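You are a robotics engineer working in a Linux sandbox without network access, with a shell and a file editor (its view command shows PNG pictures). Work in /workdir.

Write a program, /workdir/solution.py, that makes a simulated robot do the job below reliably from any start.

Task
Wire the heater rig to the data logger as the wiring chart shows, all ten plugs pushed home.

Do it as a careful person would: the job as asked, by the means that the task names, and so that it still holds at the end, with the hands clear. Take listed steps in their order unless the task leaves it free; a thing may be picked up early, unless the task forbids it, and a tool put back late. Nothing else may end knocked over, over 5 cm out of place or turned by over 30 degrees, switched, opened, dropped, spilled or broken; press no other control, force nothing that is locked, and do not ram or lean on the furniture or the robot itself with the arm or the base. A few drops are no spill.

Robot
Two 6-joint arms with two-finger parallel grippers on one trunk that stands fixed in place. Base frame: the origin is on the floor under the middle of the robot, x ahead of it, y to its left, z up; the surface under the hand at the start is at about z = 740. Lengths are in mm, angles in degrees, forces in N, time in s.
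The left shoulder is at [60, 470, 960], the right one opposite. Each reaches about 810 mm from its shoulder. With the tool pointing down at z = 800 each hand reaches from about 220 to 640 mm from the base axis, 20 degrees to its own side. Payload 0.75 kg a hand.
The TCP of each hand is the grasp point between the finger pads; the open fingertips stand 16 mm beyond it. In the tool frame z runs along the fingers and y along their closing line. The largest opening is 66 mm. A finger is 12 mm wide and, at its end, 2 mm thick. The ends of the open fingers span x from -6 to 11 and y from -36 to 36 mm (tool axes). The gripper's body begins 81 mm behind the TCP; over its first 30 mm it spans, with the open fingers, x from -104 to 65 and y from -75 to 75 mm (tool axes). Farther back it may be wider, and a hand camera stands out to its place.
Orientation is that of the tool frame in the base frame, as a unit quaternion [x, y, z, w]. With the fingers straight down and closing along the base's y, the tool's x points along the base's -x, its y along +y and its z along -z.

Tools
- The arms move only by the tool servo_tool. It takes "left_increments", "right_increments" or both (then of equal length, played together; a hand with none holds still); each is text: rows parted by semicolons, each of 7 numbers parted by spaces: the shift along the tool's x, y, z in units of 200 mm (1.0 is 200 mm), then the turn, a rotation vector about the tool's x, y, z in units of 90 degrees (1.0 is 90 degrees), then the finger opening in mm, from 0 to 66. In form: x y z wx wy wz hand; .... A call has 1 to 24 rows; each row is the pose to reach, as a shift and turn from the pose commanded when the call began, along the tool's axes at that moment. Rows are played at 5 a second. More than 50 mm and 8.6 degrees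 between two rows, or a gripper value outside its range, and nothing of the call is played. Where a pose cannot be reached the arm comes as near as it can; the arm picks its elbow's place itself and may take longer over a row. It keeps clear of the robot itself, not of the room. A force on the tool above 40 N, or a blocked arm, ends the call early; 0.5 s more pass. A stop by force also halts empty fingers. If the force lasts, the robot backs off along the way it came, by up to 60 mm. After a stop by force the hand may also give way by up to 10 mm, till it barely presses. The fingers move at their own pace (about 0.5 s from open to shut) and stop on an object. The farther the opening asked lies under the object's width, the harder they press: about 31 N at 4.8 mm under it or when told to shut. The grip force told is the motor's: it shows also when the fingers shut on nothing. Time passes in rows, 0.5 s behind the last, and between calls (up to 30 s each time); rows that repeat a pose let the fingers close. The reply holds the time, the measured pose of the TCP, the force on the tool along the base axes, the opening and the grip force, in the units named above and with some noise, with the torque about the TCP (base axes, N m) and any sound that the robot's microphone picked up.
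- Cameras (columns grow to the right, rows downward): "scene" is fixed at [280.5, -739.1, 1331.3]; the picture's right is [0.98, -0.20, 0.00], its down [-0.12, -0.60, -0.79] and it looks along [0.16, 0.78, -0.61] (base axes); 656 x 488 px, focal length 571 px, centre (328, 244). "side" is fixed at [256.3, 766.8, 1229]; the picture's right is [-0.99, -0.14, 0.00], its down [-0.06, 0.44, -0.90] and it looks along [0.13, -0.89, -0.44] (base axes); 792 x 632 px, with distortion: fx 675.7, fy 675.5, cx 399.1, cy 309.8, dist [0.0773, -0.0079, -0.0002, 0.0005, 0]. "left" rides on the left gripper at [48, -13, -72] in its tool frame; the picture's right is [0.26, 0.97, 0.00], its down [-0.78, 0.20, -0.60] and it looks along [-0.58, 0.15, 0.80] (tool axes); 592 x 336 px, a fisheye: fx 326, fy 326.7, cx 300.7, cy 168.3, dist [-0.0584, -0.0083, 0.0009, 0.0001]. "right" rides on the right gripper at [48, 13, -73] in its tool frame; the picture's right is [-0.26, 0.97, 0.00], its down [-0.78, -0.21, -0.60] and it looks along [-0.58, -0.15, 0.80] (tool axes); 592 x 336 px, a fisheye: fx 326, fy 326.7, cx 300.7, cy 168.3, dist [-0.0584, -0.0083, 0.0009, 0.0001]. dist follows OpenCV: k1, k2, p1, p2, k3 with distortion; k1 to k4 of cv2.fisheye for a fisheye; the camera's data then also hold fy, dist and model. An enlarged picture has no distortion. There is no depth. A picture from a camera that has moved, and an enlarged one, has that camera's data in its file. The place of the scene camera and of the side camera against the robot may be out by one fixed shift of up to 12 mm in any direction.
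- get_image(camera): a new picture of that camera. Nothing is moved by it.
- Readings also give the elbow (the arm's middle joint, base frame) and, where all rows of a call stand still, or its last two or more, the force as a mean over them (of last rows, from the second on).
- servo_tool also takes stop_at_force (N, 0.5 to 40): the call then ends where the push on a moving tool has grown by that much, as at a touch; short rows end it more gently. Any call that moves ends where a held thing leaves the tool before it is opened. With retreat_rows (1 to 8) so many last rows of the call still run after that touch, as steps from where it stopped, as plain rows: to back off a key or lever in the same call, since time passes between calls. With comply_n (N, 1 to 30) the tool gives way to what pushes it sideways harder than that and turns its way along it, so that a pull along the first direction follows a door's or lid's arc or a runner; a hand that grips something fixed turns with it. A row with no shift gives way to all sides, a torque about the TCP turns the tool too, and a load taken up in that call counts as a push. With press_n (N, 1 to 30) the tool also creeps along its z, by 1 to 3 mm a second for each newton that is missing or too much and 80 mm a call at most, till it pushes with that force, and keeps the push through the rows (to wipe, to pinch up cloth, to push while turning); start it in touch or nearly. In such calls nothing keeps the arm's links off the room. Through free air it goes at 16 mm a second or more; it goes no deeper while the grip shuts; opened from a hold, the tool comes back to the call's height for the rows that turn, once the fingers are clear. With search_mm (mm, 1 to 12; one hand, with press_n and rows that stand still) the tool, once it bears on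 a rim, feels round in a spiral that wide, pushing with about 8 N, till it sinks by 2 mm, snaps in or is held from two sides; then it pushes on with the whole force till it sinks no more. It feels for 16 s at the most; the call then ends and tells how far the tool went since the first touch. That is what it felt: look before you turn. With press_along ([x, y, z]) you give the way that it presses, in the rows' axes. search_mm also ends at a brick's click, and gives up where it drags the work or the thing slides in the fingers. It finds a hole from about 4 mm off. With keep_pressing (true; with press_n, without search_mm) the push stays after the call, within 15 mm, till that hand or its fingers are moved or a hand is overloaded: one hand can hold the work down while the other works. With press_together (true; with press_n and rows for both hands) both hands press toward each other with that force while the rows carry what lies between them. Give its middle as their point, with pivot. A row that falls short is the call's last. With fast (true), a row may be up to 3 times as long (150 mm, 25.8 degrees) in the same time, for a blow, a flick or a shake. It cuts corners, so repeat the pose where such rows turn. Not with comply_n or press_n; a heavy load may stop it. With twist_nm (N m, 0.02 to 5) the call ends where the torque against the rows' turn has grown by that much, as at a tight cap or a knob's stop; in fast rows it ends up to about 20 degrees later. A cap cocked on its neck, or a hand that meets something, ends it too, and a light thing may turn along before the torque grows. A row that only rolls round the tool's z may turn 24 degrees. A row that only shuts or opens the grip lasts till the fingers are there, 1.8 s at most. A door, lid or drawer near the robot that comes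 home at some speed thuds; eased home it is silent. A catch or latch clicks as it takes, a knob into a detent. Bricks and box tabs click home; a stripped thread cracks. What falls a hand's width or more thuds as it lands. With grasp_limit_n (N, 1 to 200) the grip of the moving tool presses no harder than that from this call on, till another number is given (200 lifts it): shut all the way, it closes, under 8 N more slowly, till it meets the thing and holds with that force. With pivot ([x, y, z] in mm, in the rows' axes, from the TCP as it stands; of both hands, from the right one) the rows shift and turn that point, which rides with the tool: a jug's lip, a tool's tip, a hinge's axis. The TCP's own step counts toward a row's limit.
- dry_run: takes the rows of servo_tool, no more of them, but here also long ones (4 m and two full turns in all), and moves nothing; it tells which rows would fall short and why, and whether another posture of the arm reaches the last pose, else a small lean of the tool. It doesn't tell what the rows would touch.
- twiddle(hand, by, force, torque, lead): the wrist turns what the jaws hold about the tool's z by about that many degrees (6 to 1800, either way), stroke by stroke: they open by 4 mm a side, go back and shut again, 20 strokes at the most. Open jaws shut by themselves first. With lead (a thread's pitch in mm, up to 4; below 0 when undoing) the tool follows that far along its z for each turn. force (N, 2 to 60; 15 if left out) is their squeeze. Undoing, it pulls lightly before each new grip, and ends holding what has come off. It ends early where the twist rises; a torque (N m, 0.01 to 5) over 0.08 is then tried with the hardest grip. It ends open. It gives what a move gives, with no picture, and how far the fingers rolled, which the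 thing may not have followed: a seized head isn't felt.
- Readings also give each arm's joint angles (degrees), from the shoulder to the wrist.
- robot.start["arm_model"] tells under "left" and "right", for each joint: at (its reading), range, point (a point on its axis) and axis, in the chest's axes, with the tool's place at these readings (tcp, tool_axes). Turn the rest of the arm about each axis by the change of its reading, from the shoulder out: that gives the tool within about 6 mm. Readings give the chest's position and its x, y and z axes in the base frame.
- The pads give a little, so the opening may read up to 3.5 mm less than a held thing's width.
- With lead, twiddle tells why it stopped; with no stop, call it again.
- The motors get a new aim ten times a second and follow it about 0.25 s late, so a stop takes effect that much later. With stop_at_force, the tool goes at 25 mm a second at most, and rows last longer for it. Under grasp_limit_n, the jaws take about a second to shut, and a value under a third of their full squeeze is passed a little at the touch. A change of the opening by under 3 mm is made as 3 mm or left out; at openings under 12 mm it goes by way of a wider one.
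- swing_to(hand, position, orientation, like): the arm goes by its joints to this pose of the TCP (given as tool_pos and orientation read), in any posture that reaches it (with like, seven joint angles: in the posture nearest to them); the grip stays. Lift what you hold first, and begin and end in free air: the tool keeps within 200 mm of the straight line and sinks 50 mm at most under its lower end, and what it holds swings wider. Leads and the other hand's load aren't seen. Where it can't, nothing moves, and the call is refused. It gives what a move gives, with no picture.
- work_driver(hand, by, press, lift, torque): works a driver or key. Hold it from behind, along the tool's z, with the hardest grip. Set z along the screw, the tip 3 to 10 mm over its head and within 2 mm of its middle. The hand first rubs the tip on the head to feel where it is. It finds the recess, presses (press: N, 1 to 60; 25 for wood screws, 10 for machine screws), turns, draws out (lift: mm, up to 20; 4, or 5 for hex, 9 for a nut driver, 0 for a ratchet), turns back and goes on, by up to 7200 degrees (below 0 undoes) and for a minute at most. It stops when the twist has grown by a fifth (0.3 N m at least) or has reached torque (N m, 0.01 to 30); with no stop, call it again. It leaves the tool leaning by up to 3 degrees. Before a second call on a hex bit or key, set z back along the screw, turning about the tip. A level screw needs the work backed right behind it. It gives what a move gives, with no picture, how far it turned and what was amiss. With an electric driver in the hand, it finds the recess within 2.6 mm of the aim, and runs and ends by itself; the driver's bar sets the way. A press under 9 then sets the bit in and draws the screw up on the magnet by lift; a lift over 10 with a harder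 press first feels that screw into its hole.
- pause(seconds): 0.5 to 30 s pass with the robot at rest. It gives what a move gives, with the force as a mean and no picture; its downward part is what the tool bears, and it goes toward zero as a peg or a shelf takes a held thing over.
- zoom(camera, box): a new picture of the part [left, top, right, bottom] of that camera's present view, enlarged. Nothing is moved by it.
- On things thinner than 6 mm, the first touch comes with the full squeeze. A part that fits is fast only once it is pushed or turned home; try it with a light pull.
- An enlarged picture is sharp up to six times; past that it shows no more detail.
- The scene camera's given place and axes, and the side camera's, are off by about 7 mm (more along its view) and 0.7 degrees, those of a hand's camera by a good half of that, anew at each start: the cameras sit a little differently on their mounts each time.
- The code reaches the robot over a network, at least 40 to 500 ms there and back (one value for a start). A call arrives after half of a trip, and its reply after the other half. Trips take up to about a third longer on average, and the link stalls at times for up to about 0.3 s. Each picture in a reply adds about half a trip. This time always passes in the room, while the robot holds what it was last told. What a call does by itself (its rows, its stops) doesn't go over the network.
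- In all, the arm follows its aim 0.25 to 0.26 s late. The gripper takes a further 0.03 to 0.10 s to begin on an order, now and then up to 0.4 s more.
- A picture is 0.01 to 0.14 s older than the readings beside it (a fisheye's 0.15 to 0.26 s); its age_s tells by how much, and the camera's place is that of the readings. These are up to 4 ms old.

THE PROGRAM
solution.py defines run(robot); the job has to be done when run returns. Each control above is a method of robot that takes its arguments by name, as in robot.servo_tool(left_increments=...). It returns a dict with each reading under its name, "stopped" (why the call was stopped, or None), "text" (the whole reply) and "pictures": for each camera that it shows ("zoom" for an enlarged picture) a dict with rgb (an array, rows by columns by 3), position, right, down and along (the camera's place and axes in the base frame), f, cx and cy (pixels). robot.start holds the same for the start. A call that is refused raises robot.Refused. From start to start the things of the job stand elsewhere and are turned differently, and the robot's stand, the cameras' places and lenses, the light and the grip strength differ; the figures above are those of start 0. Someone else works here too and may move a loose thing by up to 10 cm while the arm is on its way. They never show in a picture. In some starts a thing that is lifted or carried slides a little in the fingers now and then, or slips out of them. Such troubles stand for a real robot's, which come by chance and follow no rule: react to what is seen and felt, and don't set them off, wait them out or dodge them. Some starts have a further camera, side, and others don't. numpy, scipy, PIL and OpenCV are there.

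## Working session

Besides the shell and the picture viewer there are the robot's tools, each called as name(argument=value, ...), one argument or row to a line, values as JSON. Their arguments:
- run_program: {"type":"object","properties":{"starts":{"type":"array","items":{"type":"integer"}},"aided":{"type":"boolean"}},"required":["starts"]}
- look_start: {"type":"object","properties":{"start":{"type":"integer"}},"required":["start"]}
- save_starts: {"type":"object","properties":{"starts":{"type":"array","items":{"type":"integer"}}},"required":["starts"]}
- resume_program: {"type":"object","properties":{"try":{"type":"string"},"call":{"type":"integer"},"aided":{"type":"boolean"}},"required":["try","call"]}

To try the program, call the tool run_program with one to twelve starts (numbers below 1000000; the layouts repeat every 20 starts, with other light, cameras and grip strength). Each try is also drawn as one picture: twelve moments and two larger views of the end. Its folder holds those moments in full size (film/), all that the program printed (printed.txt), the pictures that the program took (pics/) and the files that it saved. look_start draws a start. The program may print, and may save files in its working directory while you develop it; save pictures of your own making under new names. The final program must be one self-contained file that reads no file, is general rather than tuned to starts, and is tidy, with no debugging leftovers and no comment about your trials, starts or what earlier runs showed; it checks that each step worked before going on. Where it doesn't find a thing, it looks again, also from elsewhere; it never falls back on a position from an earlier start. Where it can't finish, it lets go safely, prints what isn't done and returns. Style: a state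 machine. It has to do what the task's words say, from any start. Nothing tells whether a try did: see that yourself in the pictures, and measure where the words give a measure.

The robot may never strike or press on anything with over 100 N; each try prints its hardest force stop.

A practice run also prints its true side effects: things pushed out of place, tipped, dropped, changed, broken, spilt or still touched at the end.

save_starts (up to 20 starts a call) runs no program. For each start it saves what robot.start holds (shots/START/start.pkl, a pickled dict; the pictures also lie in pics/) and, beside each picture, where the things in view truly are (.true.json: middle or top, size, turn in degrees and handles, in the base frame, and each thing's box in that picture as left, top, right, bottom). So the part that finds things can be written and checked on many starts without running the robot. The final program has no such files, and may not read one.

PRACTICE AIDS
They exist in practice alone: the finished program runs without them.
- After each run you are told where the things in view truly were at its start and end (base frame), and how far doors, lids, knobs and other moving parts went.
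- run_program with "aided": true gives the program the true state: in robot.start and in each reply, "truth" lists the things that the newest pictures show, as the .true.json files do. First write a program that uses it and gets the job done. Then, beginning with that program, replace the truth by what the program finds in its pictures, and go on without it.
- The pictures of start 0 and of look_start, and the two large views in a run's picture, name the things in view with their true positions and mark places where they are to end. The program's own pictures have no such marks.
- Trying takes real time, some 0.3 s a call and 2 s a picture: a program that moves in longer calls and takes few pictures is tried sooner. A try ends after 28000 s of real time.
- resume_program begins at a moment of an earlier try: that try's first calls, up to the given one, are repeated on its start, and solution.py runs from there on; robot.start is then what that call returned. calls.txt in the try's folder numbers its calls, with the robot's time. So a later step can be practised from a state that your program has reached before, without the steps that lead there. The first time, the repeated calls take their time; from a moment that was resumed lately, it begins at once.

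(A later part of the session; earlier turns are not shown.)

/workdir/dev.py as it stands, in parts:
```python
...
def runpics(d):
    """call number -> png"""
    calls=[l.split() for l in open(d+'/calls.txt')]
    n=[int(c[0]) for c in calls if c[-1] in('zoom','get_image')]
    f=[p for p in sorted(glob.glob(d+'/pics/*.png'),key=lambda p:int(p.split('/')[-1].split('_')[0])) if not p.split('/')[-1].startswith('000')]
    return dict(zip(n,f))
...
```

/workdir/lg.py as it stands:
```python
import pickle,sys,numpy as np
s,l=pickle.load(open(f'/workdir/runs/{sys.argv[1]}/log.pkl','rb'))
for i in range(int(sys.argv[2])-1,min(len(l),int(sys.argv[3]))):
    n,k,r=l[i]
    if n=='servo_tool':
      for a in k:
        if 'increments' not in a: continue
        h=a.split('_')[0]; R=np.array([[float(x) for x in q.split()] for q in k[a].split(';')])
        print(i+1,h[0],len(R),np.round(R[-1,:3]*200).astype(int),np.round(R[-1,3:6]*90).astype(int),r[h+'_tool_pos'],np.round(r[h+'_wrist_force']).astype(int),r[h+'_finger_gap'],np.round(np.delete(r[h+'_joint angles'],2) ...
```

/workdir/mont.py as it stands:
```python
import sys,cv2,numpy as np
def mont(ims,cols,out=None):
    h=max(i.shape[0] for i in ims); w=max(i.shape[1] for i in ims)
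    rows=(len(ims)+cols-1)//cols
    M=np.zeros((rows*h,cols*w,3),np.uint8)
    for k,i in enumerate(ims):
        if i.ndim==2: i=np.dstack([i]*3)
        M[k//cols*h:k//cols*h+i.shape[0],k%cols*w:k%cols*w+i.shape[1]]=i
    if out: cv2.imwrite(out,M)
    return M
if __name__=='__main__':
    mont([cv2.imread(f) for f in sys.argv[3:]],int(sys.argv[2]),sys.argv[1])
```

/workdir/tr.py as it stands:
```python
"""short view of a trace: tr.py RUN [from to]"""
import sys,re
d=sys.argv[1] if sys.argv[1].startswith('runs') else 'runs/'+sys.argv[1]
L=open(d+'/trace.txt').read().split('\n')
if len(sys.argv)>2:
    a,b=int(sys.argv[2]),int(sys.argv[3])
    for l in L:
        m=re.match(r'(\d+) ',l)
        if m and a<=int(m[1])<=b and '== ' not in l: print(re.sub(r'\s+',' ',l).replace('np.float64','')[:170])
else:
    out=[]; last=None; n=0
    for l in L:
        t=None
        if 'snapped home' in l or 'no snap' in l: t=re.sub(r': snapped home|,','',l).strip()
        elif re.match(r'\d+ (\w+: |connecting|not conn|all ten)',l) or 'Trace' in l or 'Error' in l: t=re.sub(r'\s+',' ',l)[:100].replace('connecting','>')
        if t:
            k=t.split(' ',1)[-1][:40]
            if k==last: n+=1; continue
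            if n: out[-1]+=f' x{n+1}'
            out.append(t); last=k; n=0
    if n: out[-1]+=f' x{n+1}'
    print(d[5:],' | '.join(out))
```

run_program(
  starts=[117,137,157,100,103,108,110,111,112,116,119,101],
)

```text
start 117: the program ran to its end; ended at 926 s after 531 calls; force stops 0; side effects: none; picture: runs/022_start117/film.png
truly, at the start (base frame, mm): thermocouple lead middle [329.0, 13.0, 742.0]; thermocouple plug middle [320.0, 263.0, 746.0], turned 2.0 degrees; thermocouple plug middle [338.0, -236.0, 746.0], turned -178.0 degrees; thermocouple lead middle [372.0, -119.0, 742.0]; thermocouple plug middle [383.0, 130.0, 746.0], turned -2.0 degrees; thermocouple plug middle [364.0, -368.0, 746.0], turned 178.0 degrees; thermocouple lead middle [417.0, 5.0, 742.0]; thermocouple plug middle [429.0, 255.0, 746.0], turned -3.0 degrees; thermocouple plug middle [404.0, -243.0, 746.0], turned 177.0 degrees; heater lead middle [532.0, -186.0, 742.0]; heater plug middle [510.0, 61.0, 746.0], turned 5.0 degrees; heater plug middle [554.0, -433.0, 746.0], turned -175.0 degrees; fan lead middle [481.0, 53.0, 742.0]; fan plug middle [467.0, 302.0, 746.0], turned 3.0 degrees; fan plug middle [498.0, -197.0, 746.0], turned -177.0 degrees; wiring chart middle [759.0, -122.0, 906.0], turned -90.0 degrees
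truly, at the end (base frame, mm): thermocouple lead middle [395.0, 20.0, 756.0]; thermocouple plug middle [522.0, 120.0, 776.0], turned -90.0 degrees; thermocouple plug middle [521.0, -80.0, 776.0], turned -90.0 degrees; thermocouple lead middle [420.0, 44.0, 755.0]; thermocouple plug middle [522.0, 210.0, 776.0], turned -90.0 degrees; thermocouple plug middle [522.0, -125.0, 776.0], turned -90.0 degrees; thermocouple lead middle [427.0, 4.0, 752.0]; thermocouple plug middle [522.0, 165.0, 776.0], turned -90.0 degrees; thermocouple plug middle [522.0, -170.0, 776.0], turned -90.0 degrees; heater lead middle [450.0, -97.0, 756.0]; heater plug middle [521.0, 75.0, 776.0], turned -90.0 degrees; heater plug middle [520.0, -260.0, 775.0], turned -91.0 degrees; fan lead middle [430.0, -67.0, 754.0]; fan plug middle [522.0, 30.0, 776.0], turned -91.0 degrees; fan plug middle [523.0, -215.0, 776.0], turned -90.0 degrees; antistatic foam pad middle [370.0, -720.0, 810.0]
home 10 setbacks 2 real s 1059

start 137: the program ran to its end; ended at 954 s after 562 calls; force stops 0; side effects: none; picture: runs/022_start137/film.png
truly, at the start (base frame, mm): thermocouple lead middle [329.0, 13.0, 742.0]; thermocouple plug middle [320.0, 263.0, 746.0], turned 2.0 degrees; thermocouple plug middle [338.0, -236.0, 746.0], turned -178.0 degrees; thermocouple lead middle [372.0, -119.0, 742.0]; thermocouple plug middle [383.0, 130.0, 746.0], turned -2.0 degrees; thermocouple plug middle [364.0, -368.0, 746.0], turned 178.0 degrees; thermocouple lead middle [417.0, 5.0, 742.0]; thermocouple plug middle [429.0, 255.0, 746.0], turned -3.0 degrees; thermocouple plug middle [404.0, -243.0, 746.0], turned 177.0 degrees; heater lead middle [532.0, -186.0, 742.0]; heater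 plug middle [510.0, 61.0, 746.0], turned 5.0 degrees; heater plug middle [554.0, -433.0, 746.0], turned -175.0 degrees; fan lead middle [481.0, 53.0, 742.0]; fan plug middle [467.0, 302.0, 746.0], turned 3.0 degrees; fan plug middle [498.0, -197.0, 746.0], turned -177.0 degrees; wiring chart middle [759.0, -122.0, 906.0], turned -90.0 degrees
truly, at the end (base frame, mm): thermocouple lead middle [396.0, 18.0, 756.0]; thermocouple plug middle [522.0, 120.0, 776.0], turned -90.0 degrees; thermocouple plug middle [522.0, -80.0, 776.0], turned -90.0 degrees; thermocouple lead middle [420.0, 0.0, 756.0]; thermocouple plug middle [522.0, 165.0, 776.0], turned -90.0 degrees; thermocouple plug middle [522.0, -170.0, 776.0], turned -90.0 degrees; thermocouple lead middle [424.0, 38.0, 755.0]; thermocouple plug middle [522.0, 210.0, 776.0], turned -90.0 degrees; thermocouple plug middle [522.0, -125.0, 776.0], turned -90.0 degrees; heater lead middle [435.0, -90.0, 756.0]; heater plug middle [520.0, 75.0, 776.0], turned -90.0 degrees; heater plug middle [519.0, -260.0, 776.0], turned -90.0 degrees; fan lead middle [421.0, -61.0, 756.0]; fan plug middle [523.0, 30.0, 776.0], turned -90.0 degrees; fan plug middle [522.0, -215.0, 776.0], turned -90.0 degrees; antistatic foam pad middle [370.0, -720.0, 810.0]
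home 10 setbacks 0 real s 1050

start 157: the program ran to its end; ended at 836 s after 499 calls; force stops 0; side effects: none; picture: runs/022_start157/film.png
truly, at the start (base frame, mm): thermocouple lead middle [329.0, 13.0, 742.0]; thermocouple plug middle [320.0, 263.0, 746.0], turned 2.0 degrees; thermocouple plug middle [338.0, -236.0, 746.0], turned -178.0 degrees; thermocouple lead middle [372.0, -119.0, 742.0]; thermocouple plug middle [383.0, 130.0, 746.0], turned -2.0 degrees; thermocouple plug middle [364.0, -368.0, 746.0], turned 178.0 degrees; thermocouple lead middle [417.0, 5.0, 742.0]; thermocouple plug middle [429.0, 255.0, 746.0], turned -3.0 degrees; thermocouple plug middle [404.0, -243.0, 746.0], turned 177.0 degrees; heater lead middle [532.0, -186.0, 742.0]; heater plug middle [510.0, 61.0, 746.0], turned 5.0 degrees; heater plug middle [554.0, -433.0, 746.0], turned -175.0 degrees; fan lead middle [481.0, 53.0, 742.0]; fan plug middle [467.0, 302.0, 746.0], turned 3.0 degrees; fan plug middle [498.0, -197.0, 746.0], turned -177.0 degrees
truly, at the end (base frame, mm): thermocouple lead middle [396.0, 17.0, 756.0]; thermocouple plug middle [522.0, 120.0, 776.0], turned -90.0 degrees; thermocouple plug middle [522.0, -80.0, 776.0], turned -90.0 degrees; thermocouple lead middle [421.0, 0.0, 758.0]; thermocouple plug middle [522.0, 165.0, 776.0], turned -91.0 degrees; thermocouple plug middle [522.0, -170.0, 776.0], turned -90.0 degrees; thermocouple lead middle [425.0, 38.0, 754.0]; thermocouple plug middle [522.0, 210.0, 776.0], turned -90.0 degrees; thermocouple plug middle [522.0, -125.0, 776.0], turned -90.0 degrees; heater lead middle [440.0, -97.0, 756.0]; heater plug middle [521.0, 75.0, 776.0], turned -90.0 degrees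; heater plug middle [521.0, -260.0, 776.0], turned -90.0 degrees; fan lead middle [428.0, -54.0, 755.0]; fan plug middle [521.0, 30.0, 776.0], turned -91.0 degrees; fan plug middle [523.0, -215.0, 776.0], turned -90.0 degrees; antistatic foam pad middle [370.0, -720.0, 810.0]
home 10 setbacks 0 real s 956

start 100: the program ran to its end; ended at 732 s after 463 calls; force stops 0; side effects: none; picture: runs/022_start100/film.png
truly, at the start (base frame, mm): thermocouple lead middle [314.0, -8.0, 742.0]; thermocouple plug middle [312.0, 242.0, 746.0], turned 0.0 degrees; thermocouple plug middle [315.0, -257.0, 746.0], turned -180.0 degrees; thermocouple lead middle [350.0, -82.0, 742.0]; thermocouple plug middle [358.0, 167.0, 746.0], turned 1.0 degrees; thermocouple plug middle [330.0, -330.0, 746.0], turned 175.0 degrees; thermocouple lead middle [395.0, 32.0, 742.0]; thermocouple plug middle [375.0, 280.0, 746.0], turned 4.0 degrees; thermocouple plug middle [412.0, -217.0, 746.0], turned -176.0 degrees; heater lead middle [438.0, -86.0, 743.0]; heater plug middle [491.0, 147.0, 746.0], turned -10.0 degrees; heater plug middle [425.0, -328.0, 746.0], turned 173.0 degrees; fan lead middle [459.0, 65.0, 742.0]; fan plug middle [450.0, 315.0, 746.0], turned 2.0 degrees; fan plug middle [471.0, -184.0, 746.0], turned -178.0 degrees; wiring chart middle [748.0, -107.0, 906.0], turned -88.0 degrees
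truly, at the end (base frame, mm): thermocouple lead middle [396.0, 17.0, 756.0]; thermocouple plug middle [522.0, 120.0, 776.0], turned -90.0 degrees; thermocouple plug middle [522.0, -80.0, 776.0], turned -89.0 degrees; thermocouple lead middle [421.0, 43.0, 759.0]; thermocouple plug middle [522.0, 210.0, 776.0], turned -90.0 degrees; thermocouple plug middle [522.0, -125.0, 776.0], turned -90.0 degrees; thermocouple lead middle [426.0, -1.0, 753.0]; thermocouple plug middle [522.0, 165.0, 776.0], turned -90.0 degrees; thermocouple plug middle [521.0, -170.0, 776.0], turned -90.0 degrees; heater lead middle [445.0, -78.0, 759.0]; heater plug middle [521.0, 75.0, 776.0], turned -90.0 degrees; heater plug middle [520.0, -259.0, 776.0], turned -92.0 degrees; fan lead middle [423.0, -58.0, 753.0]; fan plug middle [522.0, 30.0, 776.0], turned -91.0 degrees; fan plug middle [523.0, -215.0, 775.0], turned -89.0 degrees; antistatic foam pad middle [370.0, -720.0, 810.0]
home 10 setbacks 1 real s 981

start 103: the program ran to its end; ended at 760 s after 479 calls; force stops 0; side effects: none; picture: runs/022_start103/film.png
truly, at the start (base frame, mm): thermocouple lead middle [328.0, 15.0, 742.0]; thermocouple plug middle [320.0, 264.0, 746.0], turned 2.0 degrees; thermocouple plug middle [337.0, -234.0, 746.0], turned -178.0 degrees; thermocouple lead middle [413.0, -148.0, 742.0]; thermocouple plug middle [373.0, 98.0, 746.0], turned 12.0 degrees; thermocouple plug middle [454.0, -394.0, 746.0], turned -171.0 degrees; thermocouple lead middle [456.0, -28.0, 742.0]; thermocouple plug middle [435.0, 220.0, 746.0], turned 7.0 degrees; thermocouple plug middle [473.0, -277.0, 746.0], turned -176.0 degrees; heater lead middle [470.0, -131.0, 743.0]; heater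 plug middle [406.0, 107.0, 746.0], turned 21.0 degrees; heater plug middle [509.0, -376.0, 746.0], turned -172.0 degrees; fan lead middle [498.0, 59.0, 742.0]; fan plug middle [492.0, 309.0, 746.0], turned 2.0 degrees; fan plug middle [507.0, -191.0, 746.0], turned -178.0 degrees
truly, at the end (base frame, mm): thermocouple lead middle [396.0, 20.0, 756.0]; thermocouple plug middle [522.0, 120.0, 776.0], turned -90.0 degrees; thermocouple plug middle [522.0, -80.0, 776.0], turned -90.0 degrees; thermocouple lead middle [423.0, 34.0, 754.0]; thermocouple plug middle [521.0, 210.0, 776.0], turned -90.0 degrees; thermocouple plug middle [522.0, -125.0, 776.0], turned -90.0 degrees; thermocouple lead middle [422.0, -2.0, 756.0]; thermocouple plug middle [521.0, 165.0, 776.0], turned -90.0 degrees; thermocouple plug middle [522.0, -170.0, 776.0], turned -90.0 degrees; heater lead middle [424.0, -89.0, 753.0]; heater plug middle [521.0, 75.0, 776.0], turned -90.0 degrees; heater plug middle [521.0, -260.0, 776.0], turned -90.0 degrees; fan lead middle [415.0, -76.0, 757.0]; fan plug middle [523.0, 30.0, 776.0], turned -90.0 degrees; fan plug middle [523.0, -215.0, 776.0], turned -90.0 degrees; antistatic foam pad middle [370.0, -720.0, 810.0]
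home 10 setbacks 0 real s 902

start 108: the program ran to its end; ended at 884 s after 457 calls; force stops 0; side effects: none; picture: runs/022_start108/film.png
truly, at the start (base frame, mm): thermocouple lead middle [271.0, -72.0, 742.0]; thermocouple plug middle [266.0, 178.0, 746.0], turned 1.0 degrees; thermocouple plug middle [275.0, -321.0, 746.0], turned -179.0 degrees; thermocouple lead middle [331.0, -72.0, 742.0]; thermocouple plug middle [333.0, 178.0, 746.0], turned 0.0 degrees; thermocouple plug middle [331.0, -321.0, 746.0], turned 180.0 degrees; thermocouple lead middle [357.0, 18.0, 742.0]; thermocouple plug middle [351.0, 268.0, 746.0], turned 1.0 degrees; thermocouple plug middle [361.0, -231.0, 746.0], turned -179.0 degrees; heater lead middle [416.0, -137.0, 742.0]; heater plug middle [388.0, 109.0, 746.0], turned 6.0 degrees; heater plug middle [442.0, -383.0, 746.0], turned -174.0 degrees; fan lead middle [430.0, 67.0, 743.0]; fan plug middle [439.0, 316.0, 746.0], turned -2.0 degrees; fan plug middle [390.0, -178.0, 747.0], turned 157.0 degrees
truly, at the end (base frame, mm): thermocouple lead middle [346.0, 17.0, 756.0]; thermocouple plug middle [472.0, 120.0, 776.0], turned -90.0 degrees; thermocouple plug middle [472.0, -80.0, 776.0], turned -89.0 degrees; thermocouple lead middle [372.0, 40.0, 756.0]; thermocouple plug middle [472.0, 210.0, 776.0], turned -90.0 degrees; thermocouple plug middle [472.0, -125.0, 776.0], turned -89.0 degrees; thermocouple lead middle [372.0, -4.0, 755.0]; thermocouple plug middle [472.0, 165.0, 776.0], turned -90.0 degrees; thermocouple plug middle [472.0, -170.0, 776.0], turned -90.0 degrees; heater lead middle [379.0, -90.0, 753.0]; heater plug middle [470.0, 75.0, 776.0], turned -91.0 degrees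; heater plug middle [471.0, -260.0, 776.0], turned -90.0 degrees; fan lead middle [370.0, -65.0, 754.0]; fan plug middle [472.0, 30.0, 776.0], turned -90.0 degrees; fan plug middle [473.0, -215.0, 776.0], turned -90.0 degrees; antistatic foam pad middle [320.0, -720.0, 810.0]
home 10 setbacks 0 real s 958

start 110: the program ran to its end; ended at 887 s after 470 calls; force stops 0; side effects: none; picture: runs/022_start110/film.png
truly, at the start (base frame, mm): thermocouple lead middle [340.0, 75.0, 742.0]; thermocouple plug middle [350.0, 325.0, 746.0], turned -2.0 degrees; thermocouple plug middle [331.0, -174.0, 746.0], turned 178.0 degrees; thermocouple lead middle [363.0, -56.0, 742.0]; thermocouple plug middle [370.0, 193.0, 746.0], turned -1.0 degrees; thermocouple plug middle [358.0, -305.0, 746.0], turned 179.0 degrees; thermocouple lead middle [394.0, 72.0, 742.0]; thermocouple plug middle [398.0, 321.0, 746.0], turned -1.0 degrees; thermocouple plug middle [389.0, -178.0, 746.0], turned 179.0 degrees; heater lead middle [434.0, -102.0, 742.0]; heater plug middle [446.0, 146.0, 746.0], turned -3.0 degrees; heater plug middle [420.0, -349.0, 746.0], turned 177.0 degrees; fan lead middle [480.0, -1.0, 742.0]; fan plug middle [494.0, 248.0, 746.0], turned -3.0 degrees; fan plug middle [467.0, -251.0, 746.0], turned 177.0 degrees
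truly, at the end (base frame, mm): thermocouple lead middle [396.0, 18.0, 756.0]; thermocouple plug middle [522.0, 120.0, 776.0], turned -90.0 degrees; thermocouple plug middle [522.0, -80.0, 776.0], turned -90.0 degrees; thermocouple lead middle [421.0, 43.0, 758.0]; thermocouple plug middle [522.0, 210.0, 776.0], turned -90.0 degrees; thermocouple plug middle [522.0, -125.0, 776.0], turned -90.0 degrees; thermocouple lead middle [422.0, -6.0, 755.0]; thermocouple plug middle [522.0, 165.0, 776.0], turned -90.0 degrees; thermocouple plug middle [522.0, -170.0, 776.0], turned -90.0 degrees; heater lead middle [428.0, -98.0, 753.0]; heater plug middle [521.0, 75.0, 776.0], turned -90.0 degrees; heater plug middle [521.0, -260.0, 776.0], turned -90.0 degrees; fan lead middle [417.0, -91.0, 754.0]; fan plug middle [523.0, 30.0, 776.0], turned -90.0 degrees; fan plug middle [522.0, -215.0, 776.0], turned -89.0 degrees; antistatic foam pad middle [370.0, -720.0, 810.0]
home 10 setbacks 0 real s 965

start 111: the program ran to its end; ended at 855 s after 476 calls; force stops 0; side effects: none; picture: runs/022_start111/film.png
truly, at the start (base frame, mm): thermocouple lead middle [321.0, -14.0, 742.0]; thermocouple plug middle [317.0, 236.0, 746.0], turned 1.0 degrees; thermocouple plug middle [325.0, -263.0, 746.0], turned -179.0 degrees; thermocouple lead middle [385.0, -57.0, 742.0]; thermocouple plug middle [384.0, 192.0, 746.0], turned 1.0 degrees; thermocouple plug middle [389.0, -307.0, 746.0], turned -179.0 degrees; thermocouple lead middle [409.0, 37.0, 742.0]; thermocouple plug middle [410.0, 287.0, 746.0], turned 0.0 degrees; thermocouple plug middle [406.0, -212.0, 746.0], turned 180.0 degrees; heater lead middle [436.0, -76.0, 742.0]; heater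 plug middle [440.0, 172.0, 746.0], turned -1.0 degrees; heater plug middle [431.0, -324.0, 746.0], turned 179.0 degrees; fan lead middle [471.0, -31.0, 742.0]; fan plug middle [470.0, 219.0, 746.0], turned 0.0 degrees; fan plug middle [474.0, -281.0, 746.0], turned -180.0 degrees
truly, at the end (base frame, mm): thermocouple lead middle [396.0, 17.0, 756.0]; thermocouple plug middle [522.0, 120.0, 776.0], turned -90.0 degrees; thermocouple plug middle [522.0, -80.0, 776.0], turned -90.0 degrees; thermocouple lead middle [421.0, 43.0, 758.0]; thermocouple plug middle [522.0, 210.0, 776.0], turned -90.0 degrees; thermocouple plug middle [522.0, -125.0, 776.0], turned -90.0 degrees; thermocouple lead middle [423.0, -6.0, 754.0]; thermocouple plug middle [522.0, 165.0, 776.0], turned -90.0 degrees; thermocouple plug middle [522.0, -170.0, 776.0], turned -90.0 degrees; heater lead middle [423.0, -93.0, 754.0]; heater plug middle [521.0, 75.0, 776.0], turned -89.0 degrees; heater plug middle [521.0, -260.0, 776.0], turned -90.0 degrees; fan lead middle [418.0, -63.0, 753.0]; fan plug middle [522.0, 30.0, 776.0], turned -91.0 degrees; fan plug middle [523.0, -215.0, 776.0], turned -90.0 degrees; antistatic foam pad middle [370.0, -720.0, 810.0]
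home 10 setbacks 1 real s 999

start 112: the program ran to its end; ended at 724 s after 444 calls; force stops 0; side effects: none; picture: runs/022_start112/film.png
truly, at the start (base frame, mm): thermocouple lead middle [337.0, -5.0, 742.0]; thermocouple plug middle [347.0, 244.0, 746.0], turned -2.0 degrees; thermocouple plug middle [321.0, -254.0, 746.0], turned 173.0 degrees; thermocouple lead middle [349.0, -185.0, 742.0]; thermocouple plug middle [362.0, 64.0, 746.0], turned -3.0 degrees; thermocouple plug middle [333.0, -434.0, 746.0], turned 177.0 degrees; thermocouple lead middle [423.0, -93.0, 742.0]; thermocouple plug middle [432.0, 157.0, 746.0], turned -3.0 degrees; thermocouple plug middle [409.0, -342.0, 746.0], turned 177.0 degrees; heater lead middle [426.0, -170.0, 743.0]; heater plug middle [403.0, 77.0, 746.0], turned 1.0 degrees; heater plug middle [446.0, -417.0, 746.0], turned -178.0 degrees; fan lead middle [478.0, 7.0, 742.0]; fan plug middle [491.0, 256.0, 746.0], turned -3.0 degrees; fan plug middle [467.0, -243.0, 746.0], turned 177.0 degrees
truly, at the end (base frame, mm): thermocouple lead middle [396.0, -33.0, 756.0]; thermocouple plug middle [522.0, 70.0, 776.0], turned -91.0 degrees; thermocouple plug middle [521.0, -130.0, 776.0], turned -90.0 degrees; thermocouple lead middle [421.0, -8.0, 757.0]; thermocouple plug middle [522.0, 160.0, 776.0], turned -90.0 degrees; thermocouple plug middle [522.0, -175.0, 776.0], turned -90.0 degrees; thermocouple lead middle [429.0, -64.0, 754.0]; thermocouple plug middle [522.0, 115.0, 776.0], turned -90.0 degrees; thermocouple plug middle [522.0, -220.0, 776.0], turned -90.0 degrees; heater lead middle [426.0, -135.0, 754.0]; heater plug middle [520.0, 25.0, 776.0], turned -90.0 degrees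; heater plug middle [521.0, -310.0, 776.0], turned -90.0 degrees; fan lead middle [413.0, -119.0, 754.0]; fan plug middle [523.0, -20.0, 776.0], turned -91.0 degrees; fan plug middle [523.0, -265.0, 776.0], turned -90.0 degrees
home 10 setbacks 0 real s 868

start 116: the program ran to its end; ended at 860 s after 477 calls; force stops 0; side effects: none; picture: runs/022_start116/film.png
truly, at the start (base frame, mm): thermocouple lead middle [455.0, 115.0, 742.0]; thermocouple plug middle [415.0, 361.0, 746.0], turned 9.0 degrees; thermocouple plug middle [483.0, -133.0, 746.0], turned -179.0 degrees; thermocouple lead middle [353.0, -49.0, 742.0]; thermocouple plug middle [366.0, 197.0, 746.0], turned -2.0 degrees; thermocouple plug middle [350.0, -295.0, 746.0], turned 177.0 degrees; thermocouple lead middle [344.0, 21.0, 743.0]; thermocouple plug middle [329.0, 263.0, 746.0], turned -5.0 degrees; thermocouple plug middle [395.0, -213.0, 746.0], turned -177.0 degrees; heater lead middle [424.0, -98.0, 742.0]; heater plug middle [427.0, 149.0, 746.0], turned -1.0 degrees; heater plug middle [419.0, -346.0, 746.0], turned 179.0 degrees; fan lead middle [503.0, -88.0, 742.0]; fan plug middle [503.0, 162.0, 746.0], turned 0.0 degrees; fan plug middle [506.0, -338.0, 746.0], turned -180.0 degrees; wiring chart middle [764.0, -126.0, 906.0], turned -91.0 degrees
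truly, at the end (base frame, mm): thermocouple lead middle [424.0, -6.0, 754.0]; thermocouple plug middle [522.0, 165.0, 776.0], turned -91.0 degrees; thermocouple plug middle [522.0, -171.0, 776.0], turned -89.0 degrees; thermocouple lead middle [396.0, 19.0, 756.0]; thermocouple plug middle [522.0, 120.0, 776.0], turned -90.0 degrees; thermocouple plug middle [521.0, -80.0, 776.0], turned -89.0 degrees; thermocouple lead middle [422.0, 38.0, 756.0]; thermocouple plug middle [521.0, 210.0, 776.0], turned -89.0 degrees; thermocouple plug middle [522.0, -125.0, 776.0], turned -89.0 degrees; heater lead middle [422.0, -89.0, 754.0]; heater plug middle [521.0, 75.0, 776.0], turned -90.0 degrees; heater plug middle [520.0, -260.0, 776.0], turned -90.0 degrees; fan lead middle [467.0, -114.0, 756.0]; fan plug middle [523.0, 30.0, 776.0], turned -90.0 degrees; fan plug middle [523.0, -215.0, 776.0], turned -90.0 degrees; antistatic foam pad middle [370.0, -720.0, 810.0]
home 10 setbacks 0 real s 1045

start 119: the program ran to its end; ended at 847 s after 475 calls; force stops 0; side effects: none; picture: runs/022_start119/film.png
truly, at the start (base frame, mm): thermocouple lead middle [278.0, -3.0, 742.0]; thermocouple plug middle [282.0, 247.0, 746.0], turned -1.0 degrees; thermocouple plug middle [274.0, -252.0, 746.0], turned 179.0 degrees; thermocouple lead middle [325.0, -102.0, 742.0]; thermocouple plug middle [317.0, 147.0, 746.0], turned 2.0 degrees; thermocouple plug middle [334.0, -352.0, 746.0], turned -178.0 degrees; thermocouple lead middle [362.0, 9.0, 742.0]; thermocouple plug middle [405.0, 252.0, 746.0], turned -7.0 degrees; thermocouple plug middle [355.0, -235.0, 746.0], turned -174.0 degrees; heater lead middle [387.0, -184.0, 742.0]; heater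 plug middle [399.0, 62.0, 746.0], turned -4.0 degrees; heater plug middle [361.0, -429.0, 746.0], turned 175.0 degrees; fan lead middle [442.0, -79.0, 742.0]; fan plug middle [473.0, 164.0, 746.0], turned -20.0 degrees; fan plug middle [466.0, -326.0, 746.0], turned -172.0 degrees; wiring chart middle [702.0, -107.0, 906.0], turned -89.0 degrees
truly, at the end (base frame, mm): thermocouple lead middle [345.0, -31.0, 756.0]; thermocouple plug middle [471.0, 70.0, 776.0], turned -90.0 degrees; thermocouple plug middle [472.0, -130.0, 776.0], turned -89.0 degrees; thermocouple lead middle [370.0, -51.0, 760.0]; thermocouple plug middle [472.0, 115.0, 776.0], turned -90.0 degrees; thermocouple plug middle [472.0, -220.0, 776.0], turned -90.0 degrees; thermocouple lead middle [372.0, -13.0, 755.0]; thermocouple plug middle [472.0, 160.0, 776.0], turned -90.0 degrees; thermocouple plug middle [472.0, -175.0, 776.0], turned -90.0 degrees; heater lead middle [376.0, -148.0, 753.0]; heater plug middle [471.0, 25.0, 776.0], turned -90.0 degrees; heater plug middle [470.0, -310.0, 776.0], turned -90.0 degrees; fan lead middle [366.0, -124.0, 754.0]; fan plug middle [473.0, -20.0, 776.0], turned -90.0 degrees; fan plug middle [473.0, -265.0, 776.0], turned -90.0 degrees
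home 10 setbacks 0 real s 934

start 101: the program ran to its end; ended at 892 s after 518 calls; force stops 0; side effects: none; picture: runs/022_start101/film.png
truly, at the start (base frame, mm): thermocouple lead middle [268.0, -32.0, 742.0]; thermocouple plug middle [265.0, 218.0, 746.0], turned 1.0 degrees; thermocouple plug middle [271.0, -281.0, 746.0], turned -179.0 degrees; thermocouple lead middle [332.0, -119.0, 743.0]; thermocouple plug middle [322.0, 130.0, 746.0], turned 0.0 degrees; thermocouple plug middle [376.0, -363.0, 746.0], turned -164.0 degrees; thermocouple lead middle [368.0, -16.0, 742.0]; thermocouple plug middle [382.0, 232.0, 746.0], turned -3.0 degrees; thermocouple plug middle [403.0, -258.0, 746.0], turned -157.0 degrees; heater lead middle [349.0, -209.0, 743.0]; heater plug middle [385.0, 30.0, 746.0], turned 3.0 degrees; heater plug middle [305.0, -451.0, 746.0], turned 171.0 degrees; fan lead middle [461.0, 6.0, 742.0]; fan plug middle [480.0, 255.0, 746.0], turned -4.0 degrees; fan plug middle [444.0, -243.0, 746.0], turned 176.0 degrees; wiring chart middle [696.0, -136.0, 906.0], turned -91.0 degrees
truly, at the end (base frame, mm): thermocouple lead middle [346.0, -32.0, 756.0]; thermocouple plug middle [472.0, 70.0, 776.0], turned -90.0 degrees; thermocouple plug middle [472.0, -130.0, 776.0], turned -89.0 degrees; thermocouple lead middle [375.0, -15.0, 757.0]; thermocouple plug middle [472.0, 160.0, 776.0], turned -90.0 degrees; thermocouple plug middle [472.0, -175.0, 776.0], turned -90.0 degrees; thermocouple lead middle [376.0, -55.0, 754.0]; thermocouple plug middle [472.0, 115.0, 776.0], turned -90.0 degrees; thermocouple plug middle [472.0, -220.0, 776.0], turned -89.0 degrees; heater lead middle [379.0, -133.0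, 754.0]; heater plug middle [471.0, 25.0, 776.0], turned -90.0 degrees; heater plug middle [471.0, -310.0, 776.0], turned -90.0 degrees; fan lead middle [422.0, -108.0, 757.0]; fan plug middle [473.0, -20.0, 776.0], turned -90.0 degrees; fan plug middle [473.0, -265.0, 776.0], turned -90.0 degrees; wiring chart middle [696.0, -136.0, 906.0], turned -91.0 degrees
home 10 setbacks 1 real s 1175
```

```bash
cd /workdir && cp -r src v/src_run022; for d in runs/022_*; do python tr.py $d | sed -E 's/[0-9]+ (CH [123]|BASE|FIN|AIR|HEATER|FAN|TACHO|24 V) \| //g; s/[0-9]+ > [A-Z0-9 ]+ to [A-Z0-9 ]+ \| //g' | cut -c1-500; done; for s in 117 137 157; do grep -h " tug " runs/022_start$s/trace.txt | sed -E 's/ +/ /g' | awk '{printf "%s ", $0; if (NR%2==0) print ""}' | sed -E 's/tug \[[^]]*\] //g'; echo; done; for d in 022_start137 020_start93 020_start81 022_start117 022_start110; do grep -E "^[0-9]+ (24 V|HEATER)" runs/$d/trace.txt | sed -E 's/ +/ /g' | grep -v "\[ \?-[0-9]*\.[0-9]* .*\] 0\.[0-9]* [0-9]* \[" | cut -c1-70 | tr '\n' '|'; echo; done
```

```text
022_start100 238 insert: the right hand did not get where it was sent | 461 all ten plugs are home
022_start101 189 regrip: the right hand did not get where it was sent | 516 all ten plugs are home
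022_start103 477 all ten plugs are home
022_start108 455 all ten plugs are home
022_start110 468 all ten plugs are home
022_start111 219 fetch: the fingers closed to 26.2 mm on the yellow plug | 474 all ten plugs are home
022_start112 442 all ten plugs are home
022_start116 475 all ten plugs are home
022_start117 120 fetch: the fingers closed to 16.9 mm on the red plug | 136 fetch: the fingers closed to 16.6 mm on the red plug | 529 all ten plugs are home
022_start119 473 all ten plugs are home
022_start137 560 all ten plugs are home
022_start157 497 all ten plugs are home
62 [-106. 50.5 -14.1] [17.6 -1.4 -8.6] 12.8 63 [-104.2 57. -19.3] [ 23.4 -0.3 -10.7] 12.8 
64 [-103.7 60.8 -23.1] [ 23.9 -0.9 -13.3] 12.9 65 [-102.3 64.2 -24.9] [20.4 -3.5 -7.5] 12.9 
66 [-101. 65.2 -23.9] [ 24.4 -1.7 -10.5] 12.9 67 [-99.6 65.2 -22.9] [ 27.3 -1.5 -10.1] 12.9 
68 [-89.1 56.5 -20.6] [20.9 1.1 -7.3] 12.9 69 [-82.1 50.9 -19.4] [22.8 0.8 -7.4] 12.9 
70 [-73.5 43.7 -18. ] [20.7 -0.7 -7.2] 12.9 71 [-71.2 41.4 -17.7] [24.4 -2.8 -6.1] 12.9 
72 [-62.3 31.7 -17.4] [20.2 -0.1 -4.8] 12.9 73 [-58.7 28.6 -16.4] [25.1 -3. -4.9] 12.9 
74 [-21. 8.9 -8.5] [1. 0.7 2. ] 12.9 75 [-8.8 3.6 -5.1] [1.3 0.8 1.7] 12.9 

178 [-106.6 48.1 -11.7] [18.2 -0.6 -8.2] 12.8 179 [-104.8 51.5 -16.4] [ 22.1 -1.2 -11.3] 12.8 
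180 [-103.4 54.8 -18.4] [ 24.2 -1.1 -12.6] 12.8 181 [-102.6 57.7 -21.1] [ 24.6 -1.2 -13. ] 13.0 
182 [-101.9 58.1 -22.7] [ 27.8 -1.2 -13. ] 13.0 183 [-101.1 59.1 -25. ] [23.5 -4.2 -7.3] 13.0 
184 [-100.1 59. -24.1] [23.4 -5.5 -8.1] 13.0 185 [-86.5 47.9 -22. ] [15.2 -0.8 -4.2] 13.0 
186 [-78.1 39.8 -21. ] [20.5 -1.8 -5.8] 13.0 187 [-72.8 36. -20.4] [23.8 -3. -6.2] 13.0 
188 [-62.2 27.4 -18.6] [22.6 0.5 -3.9] 13.0 189 [-31.3 8.8 -11.6] [6.4 0.8 0.3] 13.0 
190 [-6.1 -2.5 -5.3] [2.4 0.4 1.2] 13.0 
142 [-106.6 47.8 -14.2] [19.1 -1. -9.3] 12.8 143 [-104.7 52.1 -20. ] [ 22.6 -1.7 -10.7] 12.8 
144 [-103.5 55. -23.8] [ 23.8 -1. -12.6] 12.8 145 [-101.9 57. -26.8] [ 24.7 -2. -12.8] 13.0 
146 [-101.3 57.4 -29. ] [22.9 -3. -6.7] 13.0 147 [-100.3 57.8 -28.4] [24.9 -4. -7.4] 13.0 
148 [-89.4 48.4 -25.7] [18.4 -0.9 -6.6] 13.0 149 [-82.3 41.9 -25. ] [20.7 -3.1 -6. ] 13.0 
150 [-76.5 36.8 -24.2] [23.1 -1.6 -5.8] 13.0 151 [-72.1 34. -23.2] [23.9 -5.2 -5.6] 13.0 
152 [-61.7 24.3 -21.9] [20.9 -2.2 -3.6] 13.0 153 [-34.2 7.7 -15.9] [ 8.1 -0.9 0.1] 13.0 
154 [-6.5 -3.3 -7.3] [1.2 0.9 2.2] 13.0 
257 24 V [ 3.2 -0.2 0.4] 0.9 40 [-13.3 -2.8 2.1]|259 24 V [5.5 0.2 0.4] 0.84 50 [-21.7 -3.5 2.9]|261 24 V [6. 0.2 0.5] 0.82 55 [-10.1 -5.1 6.5]|263 24 V [8.6 0.2 0.4] 0.79 60 [-4.7 -2. 3.2]|264 24 V: snapped home|284 HEATER [ 0.7 -1.2 2.8] 0.87 33 [-14.1 5.1 1.6]|295 HEATER [3.9 0.1 0.1] 0.88 30 [ 0.7 -10.4 -3.1]|297 HEATER [5.3 0.1 0.1] 0.84 30 [-22.3 7.1 1.3]|299 HEATER [9. 0.2 0.1] 0.8 28 [ 0.3 -1.5 1.4]|300 HEATER: snapped home|546 HEATER gap 0.8 0.69 203 1.0|559 24 V gap 1.4 0.79 145 1.0|
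332 HEATER [ 4. 0.1 -0.2] 0.89 33 [-12.4 6.4 0.2]|334 HEATER [ 6.2 0.1 -0.3] 0.83 35 [-18.9 6.1 1.7]|336 HEATER [ 9.4 -0. 0.1] 0.75 35 [-7.2 9.1 4.1]|337 HEATER: snapped home|355 24 V [2.8 0.5 1.3] 0.89 9 [-8.3 -1.3 0.8]|357 24 V [3.3 0.3 0.9] 0.86 9 [-17.2 -1.3 0.9]|359 24 V [ 6.2 -0.1 0.6] 0.86 10 [-3.3 -1.6 3.4]|361 24 V [8.7 0.1 0.1] 0.8 20 [5.3 1. 1. ]|362 24 V: snapped home|447 HEATER gap 0.4 0.75 209 1.0|460 24 V gap 1.3 0.78 102 1.0|
303 HEATER [3.9 0. 0.3] 0.83 40 [-11.7 4.1 0.3]|305 HEATER [9.4 0. 0.3] 0.74 38 [-19.3 5.9 0.1]|306 HEATER: snapped home|313 24 V [-30.5 1.1 6.7] 1.0 34 [-4.7 -1.3 2.5]|322 24 V [ 4.1 -0.2 0.4] 0.85 19 [-12.2 -1.4 0. ]|324 24 V [ 6.5 -0.1 -0.6] 0.8 20 [-15.1 -1.5 0.8]|326 24 V [ 9. -0.2 -1.1] 0.76 22 [-5.1 -0.6 4.4]|328 24 V [10.5 -0.2 -1.3] 0.74 24 [ 7.3 4. -7. ]|329 24 V: snapped home|494 HEATER gap 0.0 0.65 268 1.0|507 24 V gap 1.4 0.66 128 1.0|
166 24 V [3.9 0.1 0.2] 0.9 45 [-12.6 -2.4 0. ]|168 24 V [5.4 0.1 0.2] 0.87 49 [-19.2 -2.5 -0.8]|170 24 V [6.2 0.1 0.3] 0.87 51 [-8.4 -3.2 2.2]|172 24 V [9.7 0.2 0.2] 0.8 59 [-2.6 -0.7 0.4]|173 24 V: snapped home|189 HEATER [ 4.7 -0.1 0.2] 0.83 66 [-16.2 8.4 0.7]|191 HEATER [ 9.6 -0.2 0.1] 0.75 64 [-22.8 7.5 1.5]|192 HEATER: snapped home|515 HEATER gap 0.3 0.76 253 1.0|528 24 V gap 1.0 0.68 122 1.0|
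154 HEATER [ 3.7 -0.1 0.3] 0.8 43 [-3.7 -5.9 -5.2]|156 HEATER [ 9.4 -0.1 0.3] 0.69 68 [-14.5 0.3 -1.5]|157 HEATER: snapped home|173 24 V [ 0.7 -0.8 -0.4] 0.94 0 [-14.8 -2.2 5.4]|175 24 V [ 4.2 -0.4 0.7] 0.97 0 [-14.1 -1.8 -1.9]|177 24 V [ 8.3 -0.3 1. ] 0.94 9 [-1.4 -1.3 0.7]|178 24 V: snapped home|454 HEATER gap 0.6 0.73 247 1.0|467 24 V gap 0.0 0.8 124 1.0|
```

```bash
cd /workdir && python tr.py 022_start100 222 246 | cut -c1-110; python lg.py 022_start100 230 241; echo; python tr.py 022_start101 140 215 | grep -v "FIN \[\|BASE \[" | cut -c1-120; python lg.py 022_start101 183 190; python - <<'EOF'
from dev import *
ims=[]
for d,cs in (('runs/022_start100',range(224,243)),('runs/022_start101',list(range(146,165))+list(range(186,198))),('runs/022_start117',range(108,150))):
    P=runpics(d)
    for c in cs:
        if c in P:
            im=cv2.resize(cv2.imread(P[c]),(270,270),interpolation=cv2.INTER_AREA); cv2.putText(im,f'{d[-3:]}:{c}',(4,18),0,.6,(0,0,255),2); ims.append(im)
mont(ims,7,'v/a.png')
EOF
```

```text
222 grip 0.0 [21, 25, 0, 0, 5.5, 1.4, True, False] roll 0 [378.5 237.9 747.4] [93. -0.1 1.3]
225 near 0.99 [ 0.4 0.1 -1.1 -1.2 0.2 0.1]
228 down -1.8 [-2.7 3.4 0.1] [-0.3 -0.9 1.8]
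231 slid [ 3.8 0.1 0.7 0.6 -0.8 0.1]
235 wide 0.37 0.38
235 slid [-0.3 -1. 1.6 -1.8 -2.6 -1.9]
235 CH 3 [-27.8 -15.4 6. ] 0.37 167 [ -5.1 -14.4 3.3]
237 wide 0.4 0.39
237 CH 3 [ -9.6 -10.2 -0.6] 0.4 132 [ -8.6 -18.8 5.5]
238 insert: the right hand did not get where it was sent
243 wide 0.42 0.91
243 slid [ 4. -0.6 -0.7 1.6 2.1 -2.9]
243 CH 3 [-27.3 -3.3 3.6] 0.91 200 [-4.3 -3.5 2.5]
245 CH 3 [-14.6 0.1 -0.5] 0.74 161 [-4.6 -2.8 1.8]
230 l 6 [ -8   2 -33] [1 1 1] [381.2, 230.3, 784.8] [ 6 -4 -4] 23.8 [ 44  37  93 -15  68 145] 
232 l 6 [  3  -1 -32] [0 1 0] [381.7, 218.8, 810.4] [ 1  1 -4] 23.8 [ 45  36  90 -14  73 144] 
233 r 19 [ 28  44 -33] [-38   0 -78] [456.8, -189.3, 810.2] [ 5 -1 -5] 24.8 [ 42  29 103 -31  32  68] 
233 l 19 [ -9 -72   6] [37 -2 85] [451.9, 223.8, 809.6] [ 4 -4 -4] 23.8 [ 38  26 108 -27  30  60] 
234 r 4 [ 8 21 21] [-2  0 -2] [464.2, -184.0, 795.1] [ -5 -14   3] 24.5 [ 41  32 102 -31  30  68] 
236 r 4 [-15   8  11] [-3  2 -1] [483.7, -181.1, 790.5] [ -9 -19   6] 24.5 [ 38  34  98 -22  29  56] 
238 r 4 [ 0 14  0] [-1  2  1] [472.5, -133.0, 799.9] [-4 -5  2] 24.0 [ 42  35  94 -17  30  54] 
240 r 5 [-13  19 -21] [-1 -1  0] [471.5, -119.7, 812.4] [ 0 -1 -4] 24.0 [ 44  35  90 -17  33  54] 
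241 r 7 [ 19 -54 -16] [4 1 3] [450.9, -165.3, 817.7] [ 5  4 -3] 24.0 [ 42  29 101 -19  32  58] 
241 l 7 [0 3 9] [-1  0  0] [454.7, 227.7, 808.4] [-5  2  2] 23.8 [ 37  26 108 -28  30  60] 

141 brush [ 403.7 -232.8 755.4] [0.7 0.7 0. ] -25 45 45 0 45
144 swept [-0.5 1.5 0. ] [-5.1 -3.8 1.3]
147 grip 1.7 [21, 25, 0, 0, 5.5, 4.6, True, False] roll 0 [ 400.1 -228.5 747.9] [-76.3 -0. -0.9]
150 near 1.0 [-0.1 0.7 -1.3 0.3 0.3 -0.7]
153 down -0.6 [-0.9 2. -0.6] [0.1 0. 2.4]
172 ! heard: snap
174 FIN: snapped home
181 CH 3 [-32.7 -15.1 2.3] 0.76 198 [ -9.6 -17. 3.6]
183 wide 0.42 0.92
183 slid [ -5.6 -0. 5.1 -0.2 -16.2 0.1]
183 CH 3 [-23.7 -7.9 2.4] 0.92 155 [-15.9 -19.4 5.6]
185 wide 0.52 1.0
185 slid [-4. -0.1 2.1 0.3 -5.3 -0.4]
185 CH 3 [-15.8 -4.5 -1.1] 1.0 124 [-26.9 -24.6 4.4]
189 regrip: the right hand did not get where it was sent
196 brush [ 388.2 -220.7 758.5] [0.7 0.7 0. ] -20 69 69 0 45
201 swept [2.7 3.3 5.4] [-5.9 -5.8 2.9]
204 brush [ 398.6 -199.4 757.7] [1. 0. 0.] -29 53 53 0 45
208 swept [ 2.4 -2.4 2.9] [-7. -3.6 1. ]
211 brush [ 401.5 -187. 757.5] [0. 1. 0.] -21 38 38 0 45
184 r 9 [-21  10   2] [-3 14  0] [449.2, -231.2, 787.7] [-27 -25   4] 26.1 [33 32 99 -4 44 34] 
186 r 8 [ 54   9 -31] [-2  5  0] [419.1, -233.2, 809.2] [11 -9 -8] 26.0 [ 34  26 105   0  44  33] 
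187 r 10 [32 -4 49] [2 4 1] [409.7, -233.5, 780.3] [  7 -17   9] 26.1 [ 34  29 106   0  40  34] 
188 r 4 [-16  -3 -13] [-1 -2  1] [389.0, -200.5, 779.7] [ 1  1 -3] 33.1 [ 39  29 106   2  40  34] 
189 r 7 [ 12  38 -41] [-3 -1 -4] [375.1, -169.7, 820.2] [ 0 -1 -3] 33.1 [ 42  24 105   4  43  33] 
```

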